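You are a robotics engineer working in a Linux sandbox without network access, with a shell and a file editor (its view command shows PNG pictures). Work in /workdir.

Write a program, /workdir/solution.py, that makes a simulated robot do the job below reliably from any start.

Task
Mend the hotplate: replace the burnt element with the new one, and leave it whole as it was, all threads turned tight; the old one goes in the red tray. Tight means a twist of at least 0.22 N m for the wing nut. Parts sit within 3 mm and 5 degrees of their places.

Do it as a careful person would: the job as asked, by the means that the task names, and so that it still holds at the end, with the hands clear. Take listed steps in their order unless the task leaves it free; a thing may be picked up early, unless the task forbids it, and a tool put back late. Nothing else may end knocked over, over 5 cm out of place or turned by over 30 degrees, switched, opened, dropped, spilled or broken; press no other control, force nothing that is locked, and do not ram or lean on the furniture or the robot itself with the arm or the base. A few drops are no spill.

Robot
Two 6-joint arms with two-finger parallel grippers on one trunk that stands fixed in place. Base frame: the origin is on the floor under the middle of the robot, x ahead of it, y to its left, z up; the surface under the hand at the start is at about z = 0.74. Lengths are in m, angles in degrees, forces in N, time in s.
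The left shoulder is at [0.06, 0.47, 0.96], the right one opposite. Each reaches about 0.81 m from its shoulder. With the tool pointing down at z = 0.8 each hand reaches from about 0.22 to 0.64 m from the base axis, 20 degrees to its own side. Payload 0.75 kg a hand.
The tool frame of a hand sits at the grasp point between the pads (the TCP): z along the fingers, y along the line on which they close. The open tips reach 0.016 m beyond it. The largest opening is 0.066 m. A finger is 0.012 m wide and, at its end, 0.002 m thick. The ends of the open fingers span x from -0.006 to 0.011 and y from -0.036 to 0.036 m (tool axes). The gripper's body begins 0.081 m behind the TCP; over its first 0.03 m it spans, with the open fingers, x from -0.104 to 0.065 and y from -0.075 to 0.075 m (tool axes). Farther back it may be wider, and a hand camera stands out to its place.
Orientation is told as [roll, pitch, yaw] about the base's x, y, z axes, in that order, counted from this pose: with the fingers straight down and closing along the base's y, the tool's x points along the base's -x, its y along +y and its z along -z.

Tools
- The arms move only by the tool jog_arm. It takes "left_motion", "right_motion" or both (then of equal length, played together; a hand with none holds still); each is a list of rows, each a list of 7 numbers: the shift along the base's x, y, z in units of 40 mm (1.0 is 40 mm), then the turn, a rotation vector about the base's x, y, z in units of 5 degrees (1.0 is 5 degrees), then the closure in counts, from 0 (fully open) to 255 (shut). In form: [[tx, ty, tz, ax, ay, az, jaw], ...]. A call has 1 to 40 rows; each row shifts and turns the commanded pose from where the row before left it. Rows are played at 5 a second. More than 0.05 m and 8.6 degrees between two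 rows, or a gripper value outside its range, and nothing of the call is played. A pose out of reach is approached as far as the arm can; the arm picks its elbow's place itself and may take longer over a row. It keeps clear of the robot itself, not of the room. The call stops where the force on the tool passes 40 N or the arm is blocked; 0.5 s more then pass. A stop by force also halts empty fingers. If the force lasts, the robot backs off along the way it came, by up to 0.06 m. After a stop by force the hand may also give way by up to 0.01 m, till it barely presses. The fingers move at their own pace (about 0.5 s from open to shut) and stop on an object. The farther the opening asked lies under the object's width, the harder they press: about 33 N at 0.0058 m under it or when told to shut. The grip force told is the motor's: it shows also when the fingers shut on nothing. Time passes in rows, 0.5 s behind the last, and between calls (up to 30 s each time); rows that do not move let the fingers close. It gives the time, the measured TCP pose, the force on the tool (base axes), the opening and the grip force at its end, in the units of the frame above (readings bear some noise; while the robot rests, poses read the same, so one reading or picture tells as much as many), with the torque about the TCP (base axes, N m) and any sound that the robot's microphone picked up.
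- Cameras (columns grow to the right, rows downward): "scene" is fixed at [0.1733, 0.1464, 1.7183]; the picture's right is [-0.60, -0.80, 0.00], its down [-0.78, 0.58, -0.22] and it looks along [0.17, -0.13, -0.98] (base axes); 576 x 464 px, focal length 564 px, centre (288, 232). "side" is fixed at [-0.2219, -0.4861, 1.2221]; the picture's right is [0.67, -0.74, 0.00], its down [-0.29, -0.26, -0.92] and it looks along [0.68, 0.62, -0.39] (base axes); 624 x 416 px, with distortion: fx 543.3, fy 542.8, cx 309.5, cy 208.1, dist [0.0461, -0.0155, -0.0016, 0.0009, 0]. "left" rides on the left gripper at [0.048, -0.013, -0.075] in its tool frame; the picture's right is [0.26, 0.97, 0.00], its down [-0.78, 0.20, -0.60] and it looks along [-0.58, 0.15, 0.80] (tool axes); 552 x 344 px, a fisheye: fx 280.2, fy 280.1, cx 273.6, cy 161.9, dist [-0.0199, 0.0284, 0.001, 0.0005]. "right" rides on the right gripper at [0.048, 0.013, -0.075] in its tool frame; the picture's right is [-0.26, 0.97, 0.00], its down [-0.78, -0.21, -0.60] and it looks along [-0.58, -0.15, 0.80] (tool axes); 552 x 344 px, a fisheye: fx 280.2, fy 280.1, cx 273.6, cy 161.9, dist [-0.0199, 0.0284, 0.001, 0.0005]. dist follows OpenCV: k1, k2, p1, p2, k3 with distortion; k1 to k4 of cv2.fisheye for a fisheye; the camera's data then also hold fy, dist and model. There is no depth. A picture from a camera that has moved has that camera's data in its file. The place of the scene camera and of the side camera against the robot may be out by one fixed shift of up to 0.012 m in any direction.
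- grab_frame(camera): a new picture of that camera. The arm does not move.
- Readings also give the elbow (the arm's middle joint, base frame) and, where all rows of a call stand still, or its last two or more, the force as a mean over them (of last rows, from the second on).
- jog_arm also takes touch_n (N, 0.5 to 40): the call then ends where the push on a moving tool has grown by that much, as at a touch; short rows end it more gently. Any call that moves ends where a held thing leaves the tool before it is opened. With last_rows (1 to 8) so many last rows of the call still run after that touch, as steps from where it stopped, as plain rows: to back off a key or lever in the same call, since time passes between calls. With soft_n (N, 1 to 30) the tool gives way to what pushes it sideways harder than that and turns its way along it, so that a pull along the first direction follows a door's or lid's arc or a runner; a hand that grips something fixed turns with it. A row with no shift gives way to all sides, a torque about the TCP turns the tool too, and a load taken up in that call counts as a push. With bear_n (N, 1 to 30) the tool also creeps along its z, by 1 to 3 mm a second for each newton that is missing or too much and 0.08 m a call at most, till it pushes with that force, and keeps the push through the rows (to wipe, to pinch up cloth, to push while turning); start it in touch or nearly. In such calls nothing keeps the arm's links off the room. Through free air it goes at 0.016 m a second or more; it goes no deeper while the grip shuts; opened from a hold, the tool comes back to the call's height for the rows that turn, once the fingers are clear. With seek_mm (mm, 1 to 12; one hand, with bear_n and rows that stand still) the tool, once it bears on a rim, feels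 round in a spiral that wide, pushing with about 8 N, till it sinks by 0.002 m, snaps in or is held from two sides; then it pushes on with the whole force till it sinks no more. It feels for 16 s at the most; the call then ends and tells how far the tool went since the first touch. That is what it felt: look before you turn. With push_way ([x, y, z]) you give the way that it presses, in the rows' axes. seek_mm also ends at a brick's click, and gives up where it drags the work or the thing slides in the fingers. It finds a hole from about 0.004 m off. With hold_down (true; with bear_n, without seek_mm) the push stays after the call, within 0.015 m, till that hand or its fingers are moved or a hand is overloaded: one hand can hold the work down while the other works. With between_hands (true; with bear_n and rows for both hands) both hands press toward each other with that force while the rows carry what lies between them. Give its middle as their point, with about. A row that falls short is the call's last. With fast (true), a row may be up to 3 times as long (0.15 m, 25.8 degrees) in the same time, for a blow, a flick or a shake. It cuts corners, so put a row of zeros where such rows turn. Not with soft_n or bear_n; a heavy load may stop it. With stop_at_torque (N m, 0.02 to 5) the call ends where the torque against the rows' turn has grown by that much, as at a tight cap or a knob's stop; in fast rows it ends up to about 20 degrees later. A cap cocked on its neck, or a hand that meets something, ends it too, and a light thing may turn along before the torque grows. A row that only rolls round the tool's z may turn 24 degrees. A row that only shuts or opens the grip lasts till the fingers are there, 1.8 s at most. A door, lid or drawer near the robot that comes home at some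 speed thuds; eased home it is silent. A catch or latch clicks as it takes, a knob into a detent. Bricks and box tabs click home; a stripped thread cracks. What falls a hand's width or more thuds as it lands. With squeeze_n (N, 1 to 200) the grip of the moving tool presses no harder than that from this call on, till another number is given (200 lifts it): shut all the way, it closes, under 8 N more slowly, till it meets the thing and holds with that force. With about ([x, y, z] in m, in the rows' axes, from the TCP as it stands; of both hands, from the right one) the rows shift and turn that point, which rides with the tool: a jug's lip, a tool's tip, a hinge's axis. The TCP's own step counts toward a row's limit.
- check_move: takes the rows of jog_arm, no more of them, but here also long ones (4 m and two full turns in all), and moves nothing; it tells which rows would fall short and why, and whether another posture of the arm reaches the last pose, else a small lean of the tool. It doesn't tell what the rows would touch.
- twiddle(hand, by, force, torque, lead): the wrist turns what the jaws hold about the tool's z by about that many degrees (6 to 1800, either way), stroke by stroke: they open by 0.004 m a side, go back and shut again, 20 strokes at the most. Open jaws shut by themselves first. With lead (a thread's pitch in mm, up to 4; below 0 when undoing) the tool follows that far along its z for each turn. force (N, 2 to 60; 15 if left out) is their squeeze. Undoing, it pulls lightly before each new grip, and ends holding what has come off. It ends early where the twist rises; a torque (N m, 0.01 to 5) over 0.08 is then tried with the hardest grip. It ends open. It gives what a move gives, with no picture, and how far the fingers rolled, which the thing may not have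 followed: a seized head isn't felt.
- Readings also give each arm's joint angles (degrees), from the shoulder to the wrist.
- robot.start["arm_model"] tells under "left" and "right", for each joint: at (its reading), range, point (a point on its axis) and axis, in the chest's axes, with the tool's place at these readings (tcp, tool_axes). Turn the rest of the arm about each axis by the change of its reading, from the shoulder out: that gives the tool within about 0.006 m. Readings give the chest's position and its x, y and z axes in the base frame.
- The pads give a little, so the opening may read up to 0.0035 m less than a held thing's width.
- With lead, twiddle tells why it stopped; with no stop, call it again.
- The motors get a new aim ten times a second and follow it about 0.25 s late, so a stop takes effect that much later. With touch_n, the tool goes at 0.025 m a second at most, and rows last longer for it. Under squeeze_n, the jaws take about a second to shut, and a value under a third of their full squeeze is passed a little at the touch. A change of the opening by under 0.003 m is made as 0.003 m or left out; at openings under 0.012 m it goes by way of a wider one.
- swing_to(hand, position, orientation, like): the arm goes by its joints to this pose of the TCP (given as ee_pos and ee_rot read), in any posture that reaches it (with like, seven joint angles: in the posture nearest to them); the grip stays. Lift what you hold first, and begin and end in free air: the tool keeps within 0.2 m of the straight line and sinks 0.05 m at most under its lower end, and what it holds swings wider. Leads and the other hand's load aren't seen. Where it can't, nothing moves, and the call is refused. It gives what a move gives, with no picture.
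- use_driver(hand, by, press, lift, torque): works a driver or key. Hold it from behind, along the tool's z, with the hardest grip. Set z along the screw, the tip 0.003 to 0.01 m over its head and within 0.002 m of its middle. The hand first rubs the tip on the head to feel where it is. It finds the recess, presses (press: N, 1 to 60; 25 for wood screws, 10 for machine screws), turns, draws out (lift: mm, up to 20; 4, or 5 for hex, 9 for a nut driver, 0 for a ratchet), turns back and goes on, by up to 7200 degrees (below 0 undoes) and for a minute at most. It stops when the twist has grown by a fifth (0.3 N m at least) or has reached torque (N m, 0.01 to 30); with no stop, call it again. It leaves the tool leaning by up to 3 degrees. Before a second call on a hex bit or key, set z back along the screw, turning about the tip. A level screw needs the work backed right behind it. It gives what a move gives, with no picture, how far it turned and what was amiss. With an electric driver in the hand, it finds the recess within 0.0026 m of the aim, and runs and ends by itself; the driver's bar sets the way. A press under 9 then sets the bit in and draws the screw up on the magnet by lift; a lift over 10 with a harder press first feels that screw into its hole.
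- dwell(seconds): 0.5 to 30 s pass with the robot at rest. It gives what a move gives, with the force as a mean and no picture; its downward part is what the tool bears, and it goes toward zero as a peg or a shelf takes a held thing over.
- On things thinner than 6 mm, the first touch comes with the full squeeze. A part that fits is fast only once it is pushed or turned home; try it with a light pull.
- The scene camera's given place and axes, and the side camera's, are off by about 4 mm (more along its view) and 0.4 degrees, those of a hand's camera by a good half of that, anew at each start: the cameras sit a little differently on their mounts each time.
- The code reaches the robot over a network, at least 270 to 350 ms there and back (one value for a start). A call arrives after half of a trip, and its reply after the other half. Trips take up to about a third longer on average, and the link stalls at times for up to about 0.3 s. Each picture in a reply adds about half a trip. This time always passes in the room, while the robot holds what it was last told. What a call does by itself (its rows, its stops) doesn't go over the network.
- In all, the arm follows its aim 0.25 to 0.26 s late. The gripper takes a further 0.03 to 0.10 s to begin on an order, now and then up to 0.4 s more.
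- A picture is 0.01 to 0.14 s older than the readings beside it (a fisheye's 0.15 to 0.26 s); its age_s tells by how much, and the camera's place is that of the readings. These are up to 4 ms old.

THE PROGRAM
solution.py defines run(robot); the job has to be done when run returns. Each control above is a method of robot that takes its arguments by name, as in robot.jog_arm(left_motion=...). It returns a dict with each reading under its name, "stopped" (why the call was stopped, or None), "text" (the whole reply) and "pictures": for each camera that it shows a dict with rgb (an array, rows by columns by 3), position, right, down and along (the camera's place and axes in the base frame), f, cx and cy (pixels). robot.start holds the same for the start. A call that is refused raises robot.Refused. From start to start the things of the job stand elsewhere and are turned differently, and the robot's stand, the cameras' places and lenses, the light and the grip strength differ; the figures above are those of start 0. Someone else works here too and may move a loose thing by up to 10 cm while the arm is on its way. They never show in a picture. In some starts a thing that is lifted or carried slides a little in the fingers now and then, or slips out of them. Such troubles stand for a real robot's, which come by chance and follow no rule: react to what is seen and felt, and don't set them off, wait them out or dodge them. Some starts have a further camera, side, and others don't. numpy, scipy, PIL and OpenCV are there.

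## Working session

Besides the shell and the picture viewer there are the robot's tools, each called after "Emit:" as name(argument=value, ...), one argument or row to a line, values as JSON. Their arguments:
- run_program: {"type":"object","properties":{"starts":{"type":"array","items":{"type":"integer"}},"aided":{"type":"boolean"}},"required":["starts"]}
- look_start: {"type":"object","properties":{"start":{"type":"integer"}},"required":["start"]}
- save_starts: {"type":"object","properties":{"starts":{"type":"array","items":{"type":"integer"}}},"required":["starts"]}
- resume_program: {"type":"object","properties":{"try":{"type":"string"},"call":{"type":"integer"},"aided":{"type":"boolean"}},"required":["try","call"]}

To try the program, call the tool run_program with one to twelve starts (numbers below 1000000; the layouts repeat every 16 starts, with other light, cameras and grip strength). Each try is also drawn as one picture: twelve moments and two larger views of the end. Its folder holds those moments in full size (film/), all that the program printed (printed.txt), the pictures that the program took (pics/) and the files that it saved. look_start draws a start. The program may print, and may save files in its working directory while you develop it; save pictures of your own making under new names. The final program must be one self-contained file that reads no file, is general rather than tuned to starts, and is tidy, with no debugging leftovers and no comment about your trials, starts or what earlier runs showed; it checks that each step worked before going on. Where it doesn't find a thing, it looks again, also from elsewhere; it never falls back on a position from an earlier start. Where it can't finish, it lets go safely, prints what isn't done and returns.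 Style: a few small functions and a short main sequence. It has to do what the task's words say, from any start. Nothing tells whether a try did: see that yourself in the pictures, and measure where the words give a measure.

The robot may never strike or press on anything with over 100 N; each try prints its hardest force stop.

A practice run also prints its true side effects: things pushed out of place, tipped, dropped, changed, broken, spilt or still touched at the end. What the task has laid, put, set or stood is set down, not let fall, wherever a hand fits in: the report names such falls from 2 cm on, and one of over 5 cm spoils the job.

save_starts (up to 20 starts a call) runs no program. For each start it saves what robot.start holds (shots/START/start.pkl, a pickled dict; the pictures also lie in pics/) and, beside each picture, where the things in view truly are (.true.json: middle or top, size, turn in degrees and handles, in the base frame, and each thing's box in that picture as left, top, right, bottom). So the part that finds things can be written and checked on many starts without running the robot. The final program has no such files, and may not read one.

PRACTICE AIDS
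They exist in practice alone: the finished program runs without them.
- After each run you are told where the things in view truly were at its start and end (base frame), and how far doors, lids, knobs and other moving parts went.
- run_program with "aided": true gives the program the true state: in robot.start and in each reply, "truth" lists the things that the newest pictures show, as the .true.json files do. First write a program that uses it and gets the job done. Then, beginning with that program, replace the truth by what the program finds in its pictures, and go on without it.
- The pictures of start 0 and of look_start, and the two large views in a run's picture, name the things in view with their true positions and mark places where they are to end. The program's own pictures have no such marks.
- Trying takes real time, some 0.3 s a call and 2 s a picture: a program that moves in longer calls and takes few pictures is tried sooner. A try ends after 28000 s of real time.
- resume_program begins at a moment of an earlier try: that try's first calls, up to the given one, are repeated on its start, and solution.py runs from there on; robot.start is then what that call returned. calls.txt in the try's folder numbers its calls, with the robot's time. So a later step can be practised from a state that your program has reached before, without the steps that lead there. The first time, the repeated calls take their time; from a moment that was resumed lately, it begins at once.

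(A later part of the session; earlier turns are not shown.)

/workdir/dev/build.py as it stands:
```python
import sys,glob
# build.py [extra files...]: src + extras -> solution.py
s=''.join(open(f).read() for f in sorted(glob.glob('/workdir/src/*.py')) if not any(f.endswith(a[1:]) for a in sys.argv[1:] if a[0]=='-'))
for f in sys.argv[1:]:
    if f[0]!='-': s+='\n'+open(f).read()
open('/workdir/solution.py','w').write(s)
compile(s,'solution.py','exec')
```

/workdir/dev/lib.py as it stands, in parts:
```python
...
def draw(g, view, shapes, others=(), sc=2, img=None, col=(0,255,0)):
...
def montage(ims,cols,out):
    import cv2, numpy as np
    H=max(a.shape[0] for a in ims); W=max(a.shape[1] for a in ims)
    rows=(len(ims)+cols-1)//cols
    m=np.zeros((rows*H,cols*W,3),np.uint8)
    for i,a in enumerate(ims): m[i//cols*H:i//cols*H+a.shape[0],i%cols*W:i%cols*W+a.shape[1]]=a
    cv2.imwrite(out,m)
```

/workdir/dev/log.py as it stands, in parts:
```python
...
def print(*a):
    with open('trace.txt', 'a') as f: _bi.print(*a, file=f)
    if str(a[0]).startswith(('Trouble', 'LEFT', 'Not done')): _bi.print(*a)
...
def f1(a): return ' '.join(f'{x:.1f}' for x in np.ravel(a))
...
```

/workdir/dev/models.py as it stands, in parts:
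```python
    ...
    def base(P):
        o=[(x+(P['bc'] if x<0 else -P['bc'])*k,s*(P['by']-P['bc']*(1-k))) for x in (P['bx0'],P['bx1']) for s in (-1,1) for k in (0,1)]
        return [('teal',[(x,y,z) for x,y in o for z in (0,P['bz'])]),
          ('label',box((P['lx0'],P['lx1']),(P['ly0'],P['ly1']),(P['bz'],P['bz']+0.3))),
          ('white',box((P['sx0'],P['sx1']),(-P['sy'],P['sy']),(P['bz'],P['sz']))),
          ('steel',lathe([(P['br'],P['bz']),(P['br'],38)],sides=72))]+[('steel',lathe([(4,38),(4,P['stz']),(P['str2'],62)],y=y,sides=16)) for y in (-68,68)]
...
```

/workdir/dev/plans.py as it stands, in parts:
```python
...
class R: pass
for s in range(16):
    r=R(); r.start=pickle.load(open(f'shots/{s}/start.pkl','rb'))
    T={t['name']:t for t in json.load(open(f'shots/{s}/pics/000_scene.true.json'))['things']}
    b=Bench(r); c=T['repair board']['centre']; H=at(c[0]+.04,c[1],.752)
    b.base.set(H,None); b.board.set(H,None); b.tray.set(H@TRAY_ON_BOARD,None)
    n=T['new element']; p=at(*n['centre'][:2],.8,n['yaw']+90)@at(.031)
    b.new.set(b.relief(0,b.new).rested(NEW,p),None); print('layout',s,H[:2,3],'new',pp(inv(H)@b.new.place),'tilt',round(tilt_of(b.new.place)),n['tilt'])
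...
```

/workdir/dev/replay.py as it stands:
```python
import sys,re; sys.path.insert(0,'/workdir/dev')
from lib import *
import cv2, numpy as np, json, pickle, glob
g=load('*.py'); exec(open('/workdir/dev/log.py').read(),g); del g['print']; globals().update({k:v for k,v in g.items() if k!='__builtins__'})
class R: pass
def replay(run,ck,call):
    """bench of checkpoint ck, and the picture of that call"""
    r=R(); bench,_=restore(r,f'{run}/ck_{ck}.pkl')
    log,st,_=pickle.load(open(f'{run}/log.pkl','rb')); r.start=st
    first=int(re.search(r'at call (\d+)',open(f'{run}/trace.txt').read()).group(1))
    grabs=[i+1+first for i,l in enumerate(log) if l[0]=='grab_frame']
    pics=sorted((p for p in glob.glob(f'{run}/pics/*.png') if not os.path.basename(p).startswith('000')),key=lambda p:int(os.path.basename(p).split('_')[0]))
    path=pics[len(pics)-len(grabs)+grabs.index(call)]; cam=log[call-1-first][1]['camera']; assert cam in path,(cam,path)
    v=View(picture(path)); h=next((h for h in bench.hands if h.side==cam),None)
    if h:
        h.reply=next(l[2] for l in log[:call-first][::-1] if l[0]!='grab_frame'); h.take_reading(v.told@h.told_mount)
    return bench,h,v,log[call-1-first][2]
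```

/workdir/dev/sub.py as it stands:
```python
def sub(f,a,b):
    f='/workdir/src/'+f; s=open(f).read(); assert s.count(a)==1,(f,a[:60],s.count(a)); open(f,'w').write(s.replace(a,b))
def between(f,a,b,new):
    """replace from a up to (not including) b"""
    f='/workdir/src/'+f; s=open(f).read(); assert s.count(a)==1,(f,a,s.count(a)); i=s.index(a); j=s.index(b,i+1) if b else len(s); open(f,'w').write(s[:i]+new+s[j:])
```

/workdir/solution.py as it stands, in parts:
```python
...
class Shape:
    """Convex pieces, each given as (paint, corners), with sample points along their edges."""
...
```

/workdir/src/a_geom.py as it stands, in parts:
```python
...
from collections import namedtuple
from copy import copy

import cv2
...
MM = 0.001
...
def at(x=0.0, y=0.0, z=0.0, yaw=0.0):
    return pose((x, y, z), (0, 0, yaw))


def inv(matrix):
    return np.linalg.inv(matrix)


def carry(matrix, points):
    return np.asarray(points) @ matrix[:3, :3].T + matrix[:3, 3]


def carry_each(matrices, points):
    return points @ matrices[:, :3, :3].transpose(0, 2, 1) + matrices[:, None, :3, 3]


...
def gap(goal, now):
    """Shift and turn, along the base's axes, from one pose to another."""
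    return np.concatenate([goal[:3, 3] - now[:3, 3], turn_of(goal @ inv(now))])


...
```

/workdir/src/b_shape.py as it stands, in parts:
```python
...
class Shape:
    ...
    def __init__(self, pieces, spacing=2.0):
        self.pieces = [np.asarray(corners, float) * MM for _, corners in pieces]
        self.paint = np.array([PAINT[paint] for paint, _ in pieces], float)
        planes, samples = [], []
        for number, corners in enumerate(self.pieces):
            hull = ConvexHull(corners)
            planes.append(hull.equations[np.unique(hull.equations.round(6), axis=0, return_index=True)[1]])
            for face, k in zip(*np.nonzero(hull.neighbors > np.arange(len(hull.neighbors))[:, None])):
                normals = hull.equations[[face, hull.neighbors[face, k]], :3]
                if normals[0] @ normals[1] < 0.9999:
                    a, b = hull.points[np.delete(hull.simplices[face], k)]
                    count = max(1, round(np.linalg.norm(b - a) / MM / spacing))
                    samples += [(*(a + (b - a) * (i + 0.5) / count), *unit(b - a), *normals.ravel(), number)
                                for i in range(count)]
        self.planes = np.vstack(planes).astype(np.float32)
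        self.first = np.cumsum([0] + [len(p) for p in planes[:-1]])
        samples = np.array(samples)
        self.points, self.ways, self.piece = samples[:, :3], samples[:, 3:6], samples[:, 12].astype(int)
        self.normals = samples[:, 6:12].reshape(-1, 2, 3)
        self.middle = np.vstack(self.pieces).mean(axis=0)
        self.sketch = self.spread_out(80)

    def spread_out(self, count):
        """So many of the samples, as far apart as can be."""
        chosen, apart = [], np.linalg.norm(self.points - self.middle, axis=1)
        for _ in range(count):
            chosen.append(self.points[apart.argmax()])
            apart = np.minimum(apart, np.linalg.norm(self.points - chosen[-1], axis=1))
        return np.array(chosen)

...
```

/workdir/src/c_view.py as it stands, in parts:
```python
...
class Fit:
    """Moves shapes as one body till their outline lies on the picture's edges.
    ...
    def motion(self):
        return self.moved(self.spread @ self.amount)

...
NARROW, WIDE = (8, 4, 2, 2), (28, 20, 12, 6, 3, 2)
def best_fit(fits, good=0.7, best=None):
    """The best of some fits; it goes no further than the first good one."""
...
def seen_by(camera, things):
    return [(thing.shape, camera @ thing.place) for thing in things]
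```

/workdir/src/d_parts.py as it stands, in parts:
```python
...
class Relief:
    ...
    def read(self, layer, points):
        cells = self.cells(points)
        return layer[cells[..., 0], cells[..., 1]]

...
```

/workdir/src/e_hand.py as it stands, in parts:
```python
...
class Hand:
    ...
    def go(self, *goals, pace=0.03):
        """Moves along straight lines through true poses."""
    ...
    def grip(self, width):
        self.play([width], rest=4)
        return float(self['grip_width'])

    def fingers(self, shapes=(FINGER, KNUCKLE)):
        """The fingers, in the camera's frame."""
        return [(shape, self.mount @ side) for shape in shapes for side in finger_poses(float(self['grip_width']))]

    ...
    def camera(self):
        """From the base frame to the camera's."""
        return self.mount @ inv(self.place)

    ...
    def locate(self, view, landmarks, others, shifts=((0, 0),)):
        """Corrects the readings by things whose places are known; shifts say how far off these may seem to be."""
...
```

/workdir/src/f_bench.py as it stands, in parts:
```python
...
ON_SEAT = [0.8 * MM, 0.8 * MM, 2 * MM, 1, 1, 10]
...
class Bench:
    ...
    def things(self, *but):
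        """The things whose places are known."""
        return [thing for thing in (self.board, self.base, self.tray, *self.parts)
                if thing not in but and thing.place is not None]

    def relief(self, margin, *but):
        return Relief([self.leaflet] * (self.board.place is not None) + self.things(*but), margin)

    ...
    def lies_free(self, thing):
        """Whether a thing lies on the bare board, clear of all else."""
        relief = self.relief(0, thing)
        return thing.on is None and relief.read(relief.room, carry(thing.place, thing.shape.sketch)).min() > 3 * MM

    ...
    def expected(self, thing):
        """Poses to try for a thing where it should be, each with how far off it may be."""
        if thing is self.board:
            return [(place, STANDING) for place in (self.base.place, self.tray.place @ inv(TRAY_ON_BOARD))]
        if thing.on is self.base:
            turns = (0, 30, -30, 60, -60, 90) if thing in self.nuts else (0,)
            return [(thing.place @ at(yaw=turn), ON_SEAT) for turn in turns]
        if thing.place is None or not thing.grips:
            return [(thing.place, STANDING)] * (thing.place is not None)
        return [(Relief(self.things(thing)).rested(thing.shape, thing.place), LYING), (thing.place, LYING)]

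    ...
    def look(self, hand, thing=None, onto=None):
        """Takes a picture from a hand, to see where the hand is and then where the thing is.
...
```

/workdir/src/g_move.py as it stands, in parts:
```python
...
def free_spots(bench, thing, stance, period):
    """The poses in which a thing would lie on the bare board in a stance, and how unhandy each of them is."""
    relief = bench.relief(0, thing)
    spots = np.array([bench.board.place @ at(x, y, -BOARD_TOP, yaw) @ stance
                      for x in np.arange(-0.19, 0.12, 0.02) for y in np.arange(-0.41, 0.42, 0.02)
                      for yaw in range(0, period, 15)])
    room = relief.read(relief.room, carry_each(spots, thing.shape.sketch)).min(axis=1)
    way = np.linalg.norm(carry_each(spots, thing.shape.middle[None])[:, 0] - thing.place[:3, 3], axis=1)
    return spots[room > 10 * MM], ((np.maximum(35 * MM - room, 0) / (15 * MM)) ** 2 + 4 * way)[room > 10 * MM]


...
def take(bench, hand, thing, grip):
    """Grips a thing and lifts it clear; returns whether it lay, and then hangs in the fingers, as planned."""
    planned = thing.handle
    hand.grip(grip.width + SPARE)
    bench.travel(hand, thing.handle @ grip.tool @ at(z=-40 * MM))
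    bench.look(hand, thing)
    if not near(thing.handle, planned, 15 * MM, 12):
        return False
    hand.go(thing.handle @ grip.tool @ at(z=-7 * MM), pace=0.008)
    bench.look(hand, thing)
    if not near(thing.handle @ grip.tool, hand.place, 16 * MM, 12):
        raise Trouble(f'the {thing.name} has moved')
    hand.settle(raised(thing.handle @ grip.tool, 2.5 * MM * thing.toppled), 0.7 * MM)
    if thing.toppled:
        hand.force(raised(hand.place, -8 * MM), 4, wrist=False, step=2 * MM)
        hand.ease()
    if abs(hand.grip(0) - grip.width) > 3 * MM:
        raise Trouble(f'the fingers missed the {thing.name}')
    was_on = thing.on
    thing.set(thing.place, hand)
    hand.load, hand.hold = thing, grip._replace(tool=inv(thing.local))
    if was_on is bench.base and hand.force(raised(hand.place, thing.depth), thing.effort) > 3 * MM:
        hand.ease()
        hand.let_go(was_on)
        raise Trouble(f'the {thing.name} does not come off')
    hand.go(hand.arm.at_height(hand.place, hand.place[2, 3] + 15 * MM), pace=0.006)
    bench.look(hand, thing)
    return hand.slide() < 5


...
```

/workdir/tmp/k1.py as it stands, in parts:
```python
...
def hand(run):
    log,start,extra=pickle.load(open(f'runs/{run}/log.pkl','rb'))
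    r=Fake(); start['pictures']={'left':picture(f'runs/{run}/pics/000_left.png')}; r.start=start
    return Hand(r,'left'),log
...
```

```bash
cd /workdir && cat dev/y6.py; grep -n "def draw" -A22 dev/lib.py; grep -h "find burnt element.*on \(hotplate\|None\)" runs/021_start*/trace.txt | awk '{print $6, $(NF-8)}' | head -0; for d in runs/021_start*; do echo $d $(sed -n '/== take_out/,/gripped/p' $d/trace.txt | grep "find burnt" | awk '{print $1,$6}'); done
```

```text
exec(open('/workdir/dev/replay.py').read())
def ring(inner,outer,zs,end,count):
    a,b=arc(inner,end,count),arc(outer,end,count)
    return [[(x,y,z) for x,y in (a[i],a[i+1],b[i],b[i+1]) for z in zs] for i in range(count-1)]
common=[('teal', box((-128, 88), (-77.3, 77.3), (0, 8)) + box((-113.3, 73.3), (-92, 92), (0, 8))),('label', box((-116.3, -96), (29, 81.2), (8, 8.3))),('white', box((-115, -90), (-21.6, 21.6), (8, 30)))]+[('steel', lathe([(4, 38), (4, 59), (2.5, 62)], y=y / MM, sides=16)) for y in STUD_Y]
V={str(z):Shape(common+[('mirror',lathe([(80,8),(80,z)],sides=48))]) for z in (39,40)}
def cases(kind):
    for d in sorted(glob.glob('runs/018_start*')+glob.glob('runs/020_start*')):
        t=open(d+'/trace.txt').read()
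        if kind=='new':
            if '== put_in new' not in t: continue
            seg=t.split('== put_in new')[1].split('== checkpoint')[0].split('Trouble: the new element does not sit')[0]
            yield d,5,int(re.findall(r'#(\d+) find new element',seg)[-1])
        elif '018' in d:
            seg=t.split('== take_out burnt')[1].split('gripped')[0]
            for c in re.findall(r'#(\d+) find burnt element',seg)[::2]: yield d,4,int(c)
for kind in sys.argv[1:]:
  for d,ck,call in cases(kind):
    b,h,v,rep=replay(d,ck,call)
    if h is None: continue
    el=b.new if kind=='new' else b.burnt
    for p in (b.new,b.burnt):
        if p is not el: p.on=p.local=None
    el.on,el.local=b.base,at(); out=[]
    for name,S in V.items():
        b.base.shape=S; off,dou=h.offsets.copy(),h.doubt.copy()
        l=h.locate(v,[b.base],b.things(b.base)); 
        others=[*h.fingers(),*seen_by(h.camera,b.things(el))]
        f=best_fit(Fit(v,[(el.shape,h.camera@el.place)],others,h.camera@el.place,ON_SEAT,r) for r in (NARROW,WIDE))
        out.append(f'{name} loc {l.share:.2f} fit {f.share:.2f}/{f.count} {f1(gap(inv(h.camera)@f.motion@f.pivot,el.place)*[1000,1000,1000,1,1,1])}')
        h.offsets,h.doubt=off,dou; h.take_reading(h.reading)
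    print(d[5:],' | '.join(out))
11:def draw(g, view, shapes, others=(), sc=2, img=None, col=(0,255,0)):
12-    import cv2, numpy as np
13-    if img is None:
14-        img=cv2.resize((255*np.clip(view.rgb[...,::-1]/255,0,1)**0.8).astype(np.uint8),None,fx=sc,fy=sc,interpolation=cv2.INTER_CUBIC)
15-    o=g['Outline'](view,shapes,others)
16-    if len(o.points)==0: return img
17-    px=view.project(o.points); miss,w=o.match(view,px,2)
18-    for q,m,ww,pl in zip(px,miss,w,o.plain):
19-        c=col if ww>0.15 and abs(m)<1 else (0,0,255)
20-        if pl and c==col: c=(255,255,0)
21-        cv2.circle(img,(int(((q[0]+.5)*sc-.5)*8),int(((q[1]+.5)*sc-.5)*8)),6,c,-1,cv2.LINE_AA,3)
22-    return img
23-def montage(ims,cols,out):
24-    import cv2, numpy as np
25-    H=max(a.shape[0] for a in ims); W=max(a.shape[1] for a in ims)
26-    rows=(len(ims)+cols-1)//cols
27-    m=np.zeros((rows*H,cols*W,3),np.uint8)
28-    for i,a in enumerate(ims): m[i//cols*H:i//cols*H+a.shape[0],i%cols*W:i%cols*W+a.shape[1]]=a
29-    cv2.imwrite(out,m)
runs/021_start15 #336 0.84/134/n1 #339 0.79/117/n1 #341 0.85/109/n1
runs/021_start17 #361 0.84/129/n1 #364 0.76/113/n1 #366 0.70/100/n2
runs/021_start18 #299 0.80/103/n1 #302 0.79/119/n1 #304 0.79/112/n1
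runs/021_start22 #388 0.87/133/n1 #391 0.80/117/n1 #393 0.80/112/n1
runs/021_start23 #308 0.81/136/n1 #311 0.75/118/n1 #313 0.81/109/n1
runs/021_start27 #331 0.65/115/n2 #334 0.67/104/n2 #336 0.47/603/n16
runs/021_start28 #335 0.73/103/n1 #338 0.79/118/n1 #340 0.79/97/n1
runs/021_start29 #426 0.85/104/n1 #429 0.61/84/n2 #431 0.59/91/n2
runs/021_start30 #311 0.73/103/n1 #314 0.76/118/n1 #316 0.78/82/n1
runs/021_start31 #344 0.78/130/n1 #347 0.76/114/n1 #349 0.68/82/n2
runs/021_start35 #351 0.88/129/n1 #354 0.79/113/n1 #356 0.72/109/n1
runs/021_start36 #327 0.80/134/n1 #330 0.78/117/n1 #332 0.79/109/n1
```

```bash
cd /workdir && cat > /tmp/d2.py <<'EOF'
exec(open('/workdir/dev/replay.py').read())
ims=[]
for d,ck,call in (('runs/021_start27',4,336),('runs/021_start29',4,431)):
    b,h,v,rep=replay(d,ck,call); el=b.burnt
    b.new.on=b.new.local=None; el.on,el.local=b.base,at()
    l=h.locate(v,[b.base],b.things(b.base)); others=[*h.fingers(),*seen_by(h.camera,b.things(el))]
    f=best_fit(Fit(v,[(el.shape,h.camera@el.place)],others,h.camera@el.place,ON_SEAT,r) for r in (NARROW,WIDE))
    print(l.share,f.share,f.count,f1(gap(inv(h.camera)@f.motion@f.pivot,el.place)*[1000,1000,1000,1,1,1]))
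    ims.append(draw(g,v,[(el.shape,f.motion@f.pivot)],others,sc=2)[:560,150:1000])
montage(ims,2,'tmp/m1.png')
EOF
python3 /tmp/d2.py
```

```text
0.8559190031152648 0.6851851851851852 108 0.4 0.0 -0.7 -0.3 0.1 0.1
0.8956043956043955 0.6346153846153846 104 0.3 0.2 -0.8 -0.2 0.0 0.1
```

View /workdir/tmp/m1.png

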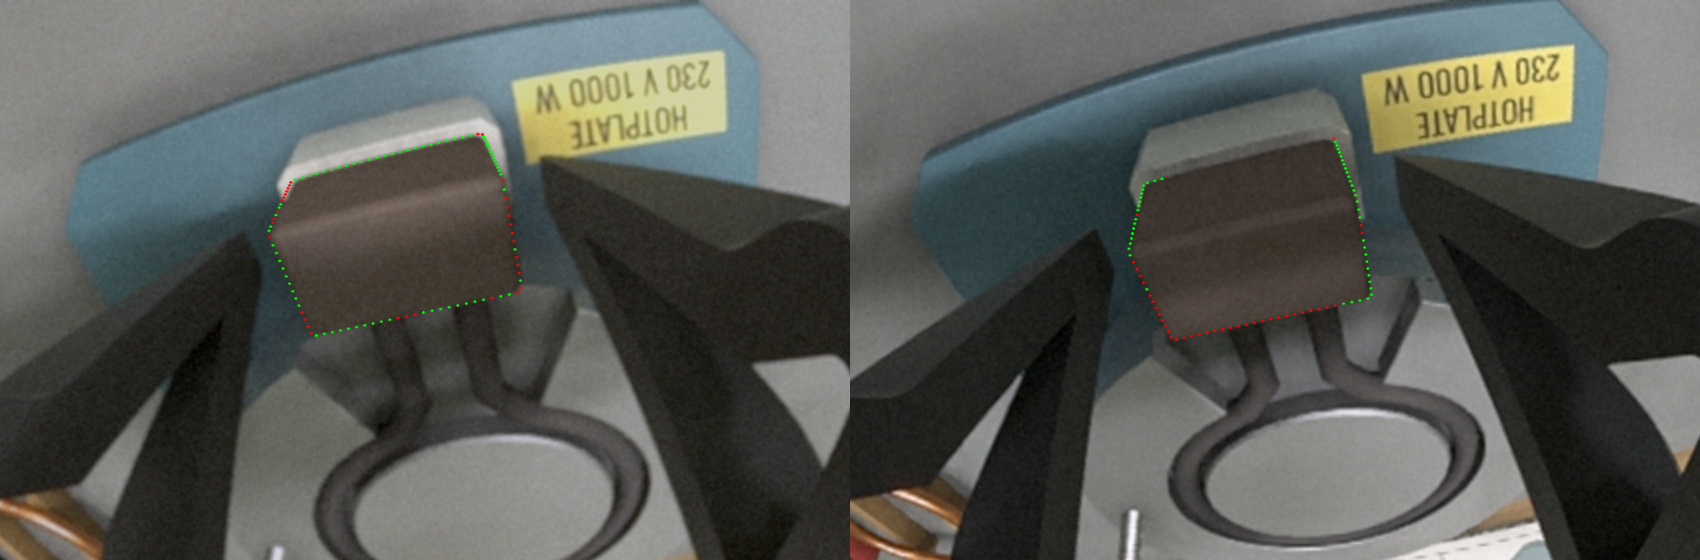

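```bash
cd /workdir && cat > /tmp/e5.py <<'EOF'
import sys; sys.path.insert(0,'/workdir/dev')
from sub import *
sub('b_shape.py',"""        self.sketch = self.spread_out(80)
""","""        self.sketch = self.spread_out(80)
        self.filled = np.vstack([self.middle + (self.sketch - self.middle) * share for share in (1, 0.7, 0.35)])
""")
sub('f_bench.py',"relief.read(relief.room, carry(thing.place, thing.shape.sketch)).min() > 3 * MM","relief.read(relief.room, carry(thing.place, thing.shape.filled)).min() > 3 * MM")
sub('g_move.py',"room = relief.read(relief.room, carry_each(spots, thing.shape.sketch)).min(axis=1)","room = relief.read(relief.room, carry_each(spots, thing.shape.filled)).min(axis=1)")
sub('f_bench.py',"""        if thing.on is self.base:
            turns = (0, 30, -30, 60, -60, 90) if thing in self.nuts else (0,)
            return [(thing.place @ at(yaw=turn), ON_SEAT) for turn in turns]
""","""        if thing.on is self.base and thing in self.nuts:
            return [(thing.place @ at(yaw=turn), ON_SEAT) for turn in (0, 30, -30, 60, -60, 90)]
        if thing.on is self.base:
            return [(self.base.place @ thing.seat, ON_SEAT), (thing.place, ON_SEAT)]
""")
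sub('g_move.py',"""    hand.go(thing.handle @ grip.tool @ at(z=-7 * MM), pace=0.008)
    bench.look(hand, thing)
""","""    hand.go(thing.handle @ grip.tool @ at(z=-7 * MM), pace=0.008)
    with suppress(Trouble):  # the fingers may shade it now; their opening will tell whether it is there
        bench.look(hand, thing)
""")
sub('a_geom.py',"from copy import copy\n","from contextlib import suppress\nfrom copy import copy\n")
EOF
python3 /tmp/e5.py; python3 dev/plans.py > tmp/plans.txt; grep -c TROUBLE tmp/plans.txt; grep -A12 "layout 11" tmp/plans.txt | cut -c1-170; grep -A14 "layout 6" tmp/plans.txt | cut -c1-170; awk '{print $NF}' tmp/plans.txt | sort -n | tail -5;  awk 'length>120' src/*.py
```

```text
0
layout 11 [0.39 0.03] new (30.0 -220.0 -14.3 | lean 0.0 0.0 yaw 0.0) tilt 0 0
   left wing left w37 b0.0 (-0.0 68.0 72.7 | lean -0.0 0.0 yaw -48.4) -> (-10.0 230.0 22.0 | lean -0.0 -0.0 yaw 0.0) cost 1.4
   right win right w37 b0.0 (-0.0 -68.0 72.7 | lean -0.0 -0.0 yaw 52.6) -> (-70.0 -270.0 22.0 | lean -0.0 -0.0 yaw 75.0) cost 4.8
   cover left w27 b0.0 (-0.0 0.0 69.0 | lean -0.0 -0.0 yaw 0.0) -> (-90.0 330.0 31.0 | lean -0.0 -0.0 yaw 0.0) cost 3.7
   burnt ele right w37 b0.0 (-102.5 0.0 50.0 | lean -0.0 -0.0 yaw 0.0) -> (-89.8 -367.0 36.1 | lean 4.8 -0.0 yaw 0.0) cost 0.5
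   new eleme right w37 b0.0 (-72.5 -220.0 35.7 | lean -0.0 -0.0 yaw 0.0) -> (-102.5 0.0 50.0 | lean -0.0 -0.0 yaw 0.0) cost 0.5
   cover left w27 b0.0 (-90.0 330.0 31.0 | lean -0.0 -0.0 yaw 0.0) -> (-0.0 0.0 69.0 | lean -0.0 -0.0 yaw 0.0) cost 0.3
   left wing left w37 b0.0 (-10.0 230.0 22.0 | lean -0.0 -0.0 yaw 0.0) -> (-0.0 68.0 72.7 | lean -0.0 -0.0 yaw 0.0) cost 0.3
   right win right w37 b0.0 (-70.0 -270.0 22.0 | lean -0.0 -0.0 yaw 75.0) -> (-0.0 -68.0 72.7 | lean -0.0 -0.0 yaw 60.0) cost 0.1
layout 12 [0.49 0.18] new (5.3 -222.9 -14.3 | lean 0.0 0.0 yaw -95.0) tilt 0 3
   left wing left w37 b0.0 (-0.0 68.0 72.7 | lean -0.0 0.0 yaw -27.3) -> (-10.0 150.0 22.0 | lean -0.0 -0.0 yaw 0.0) cost 0.8
   right win left w37 b0.0 (-0.0 -68.0 72.7 | lean -0.0 0.0 yaw -39.8) -> (-70.0 150.0 22.0 | lean -0.0 -0.0 yaw 0.0) cost 2.2
   cover left w27 b0.0 (-0.0 0.0 69.0 | lean -0.0 -0.0 yaw 0.0) -> (-10.0 290.0 31.0 | lean -0.0 -0.0 yaw 0.0) cost 2.4
layout 6 [0.44 0.13] new (6.6 -189.5 -21.5 | lean -9.4 3.3 yaw -165.6) tilt 10 16
   left wing left w37 b0.0 (-0.0 68.0 72.7 | lean -0.0 0.0 yaw -35.6) -> (-10.0 150.0 22.0 | lean -0.0 -0.0 yaw 0.0) cost 0.8
   right win left w37 b0.0 (-0.0 -68.0 72.7 | lean -0.0 0.0 yaw -47.0) -> (-70.0 150.0 22.0 | lean -0.0 -0.0 yaw 0.0) cost 2.2
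   cover left w27 b0.0 (-0.0 0.0 69.0 | lean -0.0 -0.0 yaw 0.0) -> (-10.0 290.0 31.0 | lean -0.0 -0.0 yaw 0.0) cost 2.5
   burnt ele left w37 b0.0 (-102.5 0.0 50.0 | lean -0.0 -0.0 yaw 0.0) -> (-156.1 -112.6 32.1 | lean 1.2 -4.6 yaw -75.0) cost 6.1
   burnt ele right w37 b0.2 (-156.3 -112.0 32.1 | lean 0.2 -0.7 yaw -75.0) -> (-90.5 -367.0 36.1 | lean 0.8 -0.0 yaw 0.0) cost 1.9
   new eleme right w37 b6.6 (93.9 -162.1 41.7 | lean -26.8 -1.5 yaw 16.4) -> (-130.0 -132.0 31.4 | lean -0.0 -23.1 yaw 90.0) cost 18.7
   new eleme left w37 b0.0 (-130.0 -129.2 32.1 | lean -0.0 -4.8 yaw -90.0) -> (-102.5 0.0 50.0 | lean -0.0 -0.0 yaw 0.0) cost 0.4
   cover left w27 b0.0 (-10.0 290.0 31.0 | lean -0.0 -0.0 yaw 0.0) -> (-0.0 0.0 69.0 | lean -0.0 -0.0 yaw 0.0) cost 0.1
   left wing left w37 b0.0 (-10.0 150.0 22.0 | lean -0.0 -0.0 yaw 0.0) -> (-0.0 68.0 72.7 | lean -0.0 -0.0 yaw 0.0) cost 0.2
   right win left w37 b0.0 (-70.0 150.0 22.0 | lean -0.0 -0.0 yaw 0.0) -> (-0.0 -68.0 72.7 | lean -0.0 -0.0 yaw 0.0) cost 0.5
layout 7 [0.39 0.13] new (28.3 -185.3 -16.8 | lean -1.6 14.7 yaw 11.8) tilt 15 15
   left wing left w37 b0.0 (-0.0 68.0 72.7 | lean -0.0 0.0 yaw -39.5) -> (-10.0 150.0 22.0 | lean -0.0 -0.0 yaw 0.0) cost 0.8
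   right win left w37 b0.0 (-0.0 -68.0 72.7 | lean -0.0 0.0 yaw -51.0) -> (-70.0 150.0 22.0 | lean -0.0 -0.0 yaw 0.0) cost 2.0
   cover left w27 b0.0 (-0.0 0.0 69.0 | lean -0.0 -0.0 yaw 0.0) -> (-10.0 290.0 31.0 | lean -0.0 -0.0 yaw 0.0) cost 2.5
13
15
15
16
18.7
```

```bash
cd /workdir && sed -e 's/^for s in range(16):/rng=np.random.default_rng(int(sys.argv[1]))\nfor s in [0,1,2,3,4,5,6,6,6,6,7,8,9,10,11,12,13,14,15]:/' -e 's/H=at(c\[0\]+.04,c\[1\],.752)/D=at(*rng.uniform(-.012,.012,2)); H=D@at(c[0]+.04,c[1],.752)/' -e "s/p=at(\*n\['centre'\]\[:2\],.8,n\['yaw'\]+90)/p=D@at(*n['centre'][:2]+rng.uniform(-.004,.004,2),.8,n['yaw']+90+rng.uniform(-4,4))/" dev/plans.py > dev/plans2.py; export OMP_NUM_THREADS=1 OPENBLAS_NUM_THREADS=1; (python3 dev/plans2.py 1 > tmp/p1.txt & python3 dev/plans2.py 2 > tmp/p2.txt; wait); grep -B8 TROUBLE tmp/p1.txt tmp/p2.txt | cut -c1-160; cat tmp/p1.txt tmp/p2.txt | grep cost | awk '{print $NF,$1,$2}' | sort -n | tail -8
```

```text
18.3 new eleme
18.5 new eleme
18.7 new eleme
18.9 new eleme
19.3 new eleme
19.5 new eleme
19.9 new eleme
34.4 new eleme
```

```bash
cd /workdir
rm -rf src_old4; cp -r src src_old4; python3 dev/build.py dev/log.py dev/trace.py && python3 -c "import ast;ast.parse(open('solution.py').read())"
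```

```text
(no output)
```

Emit:
run_program(
  starts=[18,22,27,29,37,38,39,40,41,42,44,46],
  aided=true,
)

```text
start 18: the program ran to its end; ended at 1491 s after 794 calls; force stops 0; side effects: none; picture: runs/022_start18/film.png
truly, at the start (base frame, m): new element middle [0.355, 0.017, 0.774], turned -74.0 degrees; plate cover middle [0.39, 0.23, 0.808], turned -90.0 degrees; wing nut middle [0.39, 0.298, 0.806], turned -90.0 degrees; wing nut middle [0.39, 0.162, 0.806], turned -90.0 degrees; burnt element middle [0.359, 0.23, 0.788], turned -90.0 degrees; hot tray top [0.37, -0.137, 0.756], turned -90.0 degrees; red tray middle [0.37, -0.137, 0.767], turned -90.0 degrees; hotplate middle [0.37, 0.23, 0.783], turned -90.0 degrees; repair board middle [0.35, 0.23, 0.754], turned -90.0 degrees; hotplate leaflet middle [0.667, 0.219, 0.873], turned -91.0 degrees
truly, at the end (base frame, m): new element middle [0.36, 0.23, 0.788], turned -90.0 degrees; plate cover middle [0.391, 0.229, 0.808], turned -90.0 degrees; wing nut middle [0.391, 0.297, 0.806], turned -132.0 degrees; wing nut middle [0.391, 0.161, 0.806], turned -124.0 degrees; burnt element middle [0.371, -0.138, 0.768], turned -90.0 degrees; hot tray top [0.371, -0.137, 0.756], turned -90.0 degrees; hotplate middle [0.371, 0.229, 0.783], turned -90.0 degrees; repair board middle [0.351, 0.23, 0.754], turned -90.0 degrees; red tray middle [0.371, -0.137, 0.767], turned -90.0 degrees
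Trouble: the new element slipped out of the fingers.
LEFT UNDONE [] real 1962s cpu 48s

start 22: the program ran to its end; ended at 1463 s after 778 calls; force stops 0; side effects: none; picture: runs/022_start22/film.png
truly, at the start (base frame, m): new element middle [0.471, -0.05, 0.771], turned 104.0 degrees; plate cover middle [0.44, 0.13, 0.808], turned -90.0 degrees; wing nut middle [0.44, 0.198, 0.806], turned -90.0 degrees; wing nut middle [0.44, 0.062, 0.806], turned -90.0 degrees; burnt element middle [0.409, 0.13, 0.788], turned -90.0 degrees; hot tray top [0.42, -0.237, 0.756], turned -90.0 degrees; hotplate middle [0.42, 0.13, 0.783], turned -90.0 degrees; repair board middle [0.4, 0.13, 0.754], turned -90.0 degrees; red tray middle [0.42, -0.237, 0.767], turned -90.0 degrees; hotplate leaflet middle [0.711, 0.135, 0.873], turned -87.0 degrees
truly, at the end (base frame, m): new element middle [0.409, 0.13, 0.788], turned -90.0 degrees; plate cover middle [0.441, 0.13, 0.808], turned -90.0 degrees; wing nut middle [0.44, 0.198, 0.806], turned -131.0 degrees; wing nut middle [0.44, 0.062, 0.806], turned -137.0 degrees; burnt element middle [0.422, -0.234, 0.768], turned -90.0 degrees; hot tray top [0.421, -0.237, 0.756], turned -90.0 degrees; red tray middle [0.421, -0.237, 0.767], turned -90.0 degrees; hotplate middle [0.42, 0.13, 0.783], turned -90.0 degrees; repair board middle [0.4, 0.13, 0.754], turned -90.0 degrees
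LEFT UNDONE [] real 1915s cpu 47s

start 27: the program ran to its end; ended at 1417 s after 738 calls; force stops 0; side effects: none; picture: runs/022_start27/film.png
truly, at the start (base frame, m): new element middle [0.389, -0.19, 0.774], turned -90.0 degrees; plate cover middle [0.39, 0.03, 0.808], turned -90.0 degrees; wing nut middle [0.39, 0.098, 0.806], turned -90.0 degrees; wing nut middle [0.39, -0.038, 0.806], turned -90.0 degrees; burnt element middle [0.359, 0.03, 0.788], turned -90.0 degrees; hot tray top [0.37, -0.337, 0.756], turned -90.0 degrees; red tray middle [0.37, -0.337, 0.767], turned -90.0 degrees; hotplate middle [0.37, 0.03, 0.783], turned -90.0 degrees; repair board middle [0.35, 0.03, 0.754], turned -90.0 degrees; hotplate leaflet middle [0.662, -0.021, 0.873], turned -93.0 degrees
truly, at the end (base frame, m): new element middle [0.36, 0.031, 0.788], turned -89.0 degrees; plate cover middle [0.391, 0.03, 0.808], turned -90.0 degrees; wing nut middle [0.39, 0.099, 0.806], turned -131.0 degrees; wing nut middle [0.391, -0.037, 0.806], turned 58.0 degrees; burnt element middle [0.373, -0.334, 0.768], turned -89.0 degrees; hot tray top [0.371, -0.337, 0.756], turned -90.0 degrees; red tray middle [0.371, -0.337, 0.767], turned -90.0 degrees; green tray middle [0.58, 0.692, 0.76], turned -90.0 degrees
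LEFT UNDONE [] real 1894s cpu 55s

start 29: the program ran to its end; ended at 1500 s after 787 calls; force stops 0; side effects: none; picture: runs/022_start29/film.png
truly, at the start (base frame, m): new element middle [0.389, -0.14, 0.774], turned -90.0 degrees; plate cover middle [0.39, 0.08, 0.808], turned -90.0 degrees; wing nut middle [0.39, 0.148, 0.806], turned -90.0 degrees; wing nut middle [0.39, 0.012, 0.806], turned -90.0 degrees; burnt element middle [0.359, 0.08, 0.788], turned -90.0 degrees; hot tray top [0.37, -0.287, 0.756], turned -90.0 degrees; hotplate middle [0.37, 0.08, 0.783], turned -90.0 degrees; repair board middle [0.35, 0.08, 0.754], turned -90.0 degrees; red tray middle [0.37, -0.287, 0.767], turned -90.0 degrees; hotplate leaflet middle [0.669, 0.06, 0.873], turned -94.0 degrees
truly, at the end (base frame, m): new element middle [0.357, 0.083, 0.788], turned -90.0 degrees; plate cover middle [0.388, 0.083, 0.808], turned -90.0 degrees; wing nut middle [0.388, 0.151, 0.806], turned -128.0 degrees; wing nut middle [0.387, 0.015, 0.806], turned -128.0 degrees; burnt element middle [0.371, -0.285, 0.768], turned -90.0 degrees; hot tray top [0.37, -0.287, 0.756], turned -90.0 degrees; red tray middle [0.37, -0.287, 0.767], turned -90.0 degrees; hotplate middle [0.367, 0.083, 0.783], turned -90.0 degrees; repair board middle [0.35, 0.08, 0.754], turned -90.0 degrees
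LEFT UNDONE [] real 1899s cpu 40s

start 37: the program ran to its end; ended at 1679 s after 912 calls; force stops 0; side effects: none; picture: runs/022_start37/film.png
truly, at the start (base frame, m): new element middle [0.333, -0.061, 0.764], turned -7.0 degrees; plate cover middle [0.44, 0.13, 0.808], turned -90.0 degrees; wing nut middle [0.44, 0.198, 0.806], turned -90.0 degrees; wing nut middle [0.44, 0.062, 0.806], turned -90.0 degrees; burnt element middle [0.409, 0.13, 0.788], turned -90.0 degrees; hot tray top [0.42, -0.237, 0.756], turned -90.0 degrees; hotplate middle [0.42, 0.13, 0.783], turned -90.0 degrees; repair board middle [0.4, 0.13, 0.754], turned -90.0 degrees; red tray middle [0.42, -0.237, 0.767], turned -90.0 degrees; hotplate leaflet middle [0.721, 0.074, 0.873], turned -84.0 degrees
truly, at the end (base frame, m): new element middle [0.411, 0.128, 0.788], turned -90.0 degrees; plate cover middle [0.442, 0.128, 0.808], turned -90.0 degrees; wing nut middle [0.442, 0.196, 0.806], turned -132.0 degrees; wing nut middle [0.442, 0.06, 0.806], turned -112.0 degrees; burnt element middle [0.421, -0.236, 0.768], turned -90.0 degrees; hot tray top [0.421, -0.238, 0.756], turned -90.0 degrees; red tray middle [0.421, -0.238, 0.767], turned -90.0 degrees; repair board middle [0.401, 0.129, 0.754], turned -90.0 degrees; hotplate middle [0.422, 0.128, 0.783], turned -90.0 degrees
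LEFT UNDONE [] real 2140s cpu 46s

start 38: the program ran to its end; ended at 1541 s after 822 calls; force stops 0; side effects: none; picture: runs/022_start38/film.png
truly, at the start (base frame, m): new element middle [0.471, -0.05, 0.771], turned 104.0 degrees; plate cover middle [0.44, 0.13, 0.808], turned -90.0 degrees; wing nut middle [0.44, 0.198, 0.806], turned -90.0 degrees; wing nut middle [0.44, 0.062, 0.806], turned -90.0 degrees; burnt element middle [0.409, 0.13, 0.788], turned -90.0 degrees; hot tray top [0.42, -0.237, 0.756], turned -90.0 degrees; hotplate middle [0.42, 0.13, 0.783], turned -90.0 degrees; red tray middle [0.42, -0.237, 0.767], turned -90.0 degrees; repair board middle [0.4, 0.13, 0.754], turned -90.0 degrees; hotplate leaflet middle [0.711, 0.135, 0.873], turned -87.0 degrees
truly, at the end (base frame, m): new element middle [0.409, 0.131, 0.788], turned -90.0 degrees; plate cover middle [0.44, 0.131, 0.808], turned -91.0 degrees; wing nut middle [0.44, 0.199, 0.806], turned -112.0 degrees; wing nut middle [0.439, 0.063, 0.806], turned -109.0 degrees; burnt element middle [0.421, -0.236, 0.768], turned -90.0 degrees; hot tray top [0.42, -0.237, 0.756], turned -90.0 degrees; red tray middle [0.42, -0.237, 0.767], turned -90.0 degrees; hotplate middle [0.42, 0.131, 0.783], turned -90.0 degrees; repair board middle [0.4, 0.13, 0.754], turned -90.0 degrees
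Trouble: the left camera does not see the cover.
LEFT UNDONE [] real 1980s cpu 58s

start 39: the program ran to its end; ended at 1382 s after 752 calls; force stops 0; side effects: none; picture: runs/022_start39/film.png
truly, at the start (base frame, m): new element middle [0.387, -0.053, 0.771], turned -78.0 degrees; plate cover middle [0.39, 0.13, 0.808], turned -90.0 degrees; wing nut middle [0.39, 0.198, 0.806], turned -90.0 degrees; wing nut middle [0.39, 0.062, 0.806], turned -90.0 degrees; burnt element middle [0.359, 0.13, 0.788], turned -90.0 degrees; hot tray top [0.37, -0.237, 0.756], turned -90.0 degrees; hotplate middle [0.37, 0.13, 0.783], turned -90.0 degrees; repair board middle [0.35, 0.13, 0.754], turned -90.0 degrees; hotplate leaflet middle [0.647, 0.114, 0.873], turned -96.0 degrees; red tray middle [0.37, -0.237, 0.767], turned -90.0 degrees
truly, at the end (base frame, m): new element middle [0.361, 0.129, 0.788], turned -90.0 degrees; plate cover middle [0.391, 0.129, 0.808], turned -90.0 degrees; wing nut middle [0.391, 0.197, 0.806], turned -113.0 degrees; wing nut middle [0.391, 0.061, 0.806], turned -124.0 degrees; burnt element middle [0.371, -0.237, 0.768], turned -90.0 degrees; hot tray top [0.371, -0.237, 0.756], turned -90.0 degrees; red tray middle [0.371, -0.237, 0.767], turned -90.0 degrees; hotplate middle [0.371, 0.129, 0.783], turned -90.0 degrees; repair board middle [0.351, 0.129, 0.754], turned -90.0 degrees
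LEFT UNDONE [] real 1810s cpu 47s

start 40: the program ran to its end; ended at 1436 s after 773 calls; force stops 0; side effects: none; picture: runs/022_start40/film.png
truly, at the start (base frame, m): new element middle [0.496, 0.011, 0.77], turned -86.0 degrees; plate cover middle [0.49, 0.18, 0.808], turned -90.0 degrees; wing nut middle [0.49, 0.248, 0.806], turned -90.0 degrees; wing nut middle [0.49, 0.112, 0.806], turned -90.0 degrees; burnt element middle [0.459, 0.18, 0.788], turned -90.0 degrees; hot tray top [0.47, -0.187, 0.756], turned -90.0 degrees; red tray middle [0.47, -0.187, 0.767], turned -90.0 degrees; hotplate middle [0.47, 0.18, 0.783], turned -90.0 degrees; repair board middle [0.45, 0.18, 0.754], turned -90.0 degrees
truly, at the end (base frame, m): new element middle [0.459, 0.18, 0.788], turned -90.0 degrees; plate cover middle [0.491, 0.179, 0.808], turned -90.0 degrees; wing nut middle [0.49, 0.248, 0.806], turned -130.0 degrees; wing nut middle [0.49, 0.112, 0.806], turned -126.0 degrees; burnt element middle [0.47, -0.186, 0.768], turned -90.0 degrees; hot tray top [0.471, -0.187, 0.756], turned -90.0 degrees; red tray middle [0.471, -0.187, 0.767], turned -90.0 degrees; repair board middle [0.451, 0.18, 0.754], turned -90.0 degrees; hotplate middle [0.47, 0.18, 0.783], turned -90.0 degrees
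LEFT UNDONE [] real 1876s cpu 41s

start 41: the program ran to its end; ended at 1593 s after 839 calls; force stops 0; side effects: none; picture: runs/022_start41/film.png
truly, at the start (base frame, m): new element middle [0.439, -0.14, 0.774], turned -90.0 degrees; plate cover middle [0.44, 0.08, 0.808], turned -90.0 degrees; wing nut middle [0.44, 0.148, 0.806], turned -90.0 degrees; wing nut middle [0.44, 0.012, 0.806], turned -90.0 degrees; burnt element middle [0.409, 0.08, 0.788], turned -90.0 degrees; hot tray top [0.42, -0.287, 0.756], turned -90.0 degrees; red tray middle [0.42, -0.287, 0.767], turned -90.0 degrees; hotplate middle [0.42, 0.08, 0.783], turned -90.0 degrees; repair board middle [0.4, 0.08, 0.754], turned -90.0 degrees
truly, at the end (base frame, m): new element middle [0.409, 0.081, 0.788], turned -90.0 degrees; plate cover middle [0.44, 0.081, 0.808], turned -90.0 degrees; wing nut middle [0.44, 0.149, 0.806], turned -130.0 degrees; wing nut middle [0.439, 0.013, 0.806], turned -122.0 degrees; burnt element middle [0.421, -0.286, 0.768], turned -90.0 degrees; hot tray top [0.42, -0.287, 0.756], turned -90.0 degrees; red tray middle [0.42, -0.287, 0.767], turned -90.0 degrees; hotplate middle [0.419, 0.081, 0.783], turned -90.0 degrees; repair board middle [0.4, 0.08, 0.754], turned -90.0 degrees
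Trouble: the fingers missed the right wing nut.
Trouble: the fingers missed the right wing nut.
LEFT UNDONE [] real 2040s cpu 51s

start 42: the program ran to its end; ended at 1629 s after 836 calls; force stops 0; side effects: none; picture: runs/022_start42/film.png
truly, at the start (base frame, m): new element middle [0.353, -0.092, 0.77], turned -77.0 degrees; plate cover middle [0.44, 0.08, 0.808], turned -90.0 degrees; wing nut middle [0.44, 0.148, 0.806], turned -90.0 degrees; wing nut middle [0.44, 0.012, 0.806], turned -90.0 degrees; burnt element middle [0.409, 0.08, 0.788], turned -90.0 degrees; hot tray top [0.42, -0.287, 0.756], turned -90.0 degrees; hotplate middle [0.42, 0.08, 0.783], turned -90.0 degrees; repair board middle [0.4, 0.08, 0.754], turned -90.0 degrees; red tray middle [0.42, -0.287, 0.767], turned -90.0 degrees; hotplate leaflet middle [0.688, -0.023, 0.873], turned -89.0 degrees
truly, at the end (base frame, m): new element middle [0.41, 0.079, 0.788], turned -90.0 degrees; plate cover middle [0.44, 0.08, 0.808], turned -90.0 degrees; wing nut middle [0.44, 0.148, 0.806], turned -140.0 degrees; wing nut middle [0.44, 0.012, 0.806], turned 25.0 degrees; burnt element middle [0.421, -0.287, 0.768], turned -90.0 degrees; hot tray top [0.421, -0.287, 0.756], turned -90.0 degrees; red tray middle [0.421, -0.287, 0.767], turned -90.0 degrees; hotplate middle [0.42, 0.08, 0.783], turned -90.0 degrees; repair board middle [0.4, 0.08, 0.754], turned -90.0 degrees
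LEFT UNDONE [] real 2040s cpu 49s

start 44: the program ran to its end; ended at 1516 s after 816 calls; force stops 0; side effects: none; picture: runs/022_start44/film.png
truly, at the start (base frame, m): new element middle [0.498, -0.012, 0.774], turned 175.0 degrees; plate cover middle [0.49, 0.18, 0.808], turned -90.0 degrees; wing nut middle [0.49, 0.248, 0.806], turned -90.0 degrees; wing nut middle [0.49, 0.112, 0.806], turned -90.0 degrees; burnt element middle [0.459, 0.18, 0.788], turned -90.0 degrees; hot tray top [0.47, -0.187, 0.756], turned -90.0 degrees; red tray middle [0.47, -0.187, 0.767], turned -90.0 degrees; hotplate middle [0.47, 0.18, 0.783], turned -90.0 degrees; repair board middle [0.45, 0.18, 0.754], turned -90.0 degrees
truly, at the end (base frame, m): new element middle [0.459, 0.181, 0.788], turned -90.0 degrees; plate cover middle [0.489, 0.181, 0.808], turned -90.0 degrees; wing nut middle [0.49, 0.249, 0.806], turned -128.0 degrees; wing nut middle [0.489, 0.113, 0.806], turned -112.0 degrees; burnt element middle [0.471, -0.184, 0.768], turned -90.0 degrees; hot tray top [0.47, -0.187, 0.756], turned -90.0 degrees; repair board middle [0.45, 0.18, 0.754], turned -90.0 degrees; hotplate middle [0.47, 0.181, 0.783], turned -90.0 degrees; red tray middle [0.47, -0.187, 0.767], turned -90.0 degrees
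Trouble: the left camera does not see the cover.
LEFT UNDONE [] real 1947s cpu 50s

start 46: the program ran to its end; ended at 1478 s after 811 calls; force stops 0; side effects: none; picture: runs/022_start46/film.png
truly, at the start (base frame, m): new element middle [0.439, 0.01, 0.774], turned -90.0 degrees; plate cover middle [0.44, 0.23, 0.808], turned -90.0 degrees; wing nut middle [0.44, 0.298, 0.806], turned -90.0 degrees; wing nut middle [0.44, 0.162, 0.806], turned -90.0 degrees; burnt element middle [0.409, 0.23, 0.788], turned -90.0 degrees; hot tray top [0.42, -0.137, 0.756], turned -90.0 degrees; red tray middle [0.42, -0.137, 0.767], turned -90.0 degrees; hotplate middle [0.42, 0.23, 0.783], turned -90.0 degrees; repair board middle [0.4, 0.23, 0.754], turned -90.0 degrees; hotplate leaflet middle [0.73, 0.207, 0.873], turned -80.0 degrees
truly, at the end (base frame, m): new element middle [0.411, 0.229, 0.788], turned -90.0 degrees; plate cover middle [0.442, 0.229, 0.808], turned -90.0 degrees; wing nut middle [0.442, 0.297, 0.806], turned -115.0 degrees; wing nut middle [0.441, 0.161, 0.806], turned -122.0 degrees; burnt element middle [0.42, -0.137, 0.768], turned 90.0 degrees; hot tray top [0.421, -0.137, 0.756], turned -90.0 degrees; hotplate middle [0.422, 0.229, 0.783], turned -90.0 degrees; repair board middle [0.401, 0.23, 0.754], turned -90.0 degrees; red tray middle [0.421, -0.137, 0.767], turned -90.0 degrees
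LEFT UNDONE [] real 1975s cpu 45s
```

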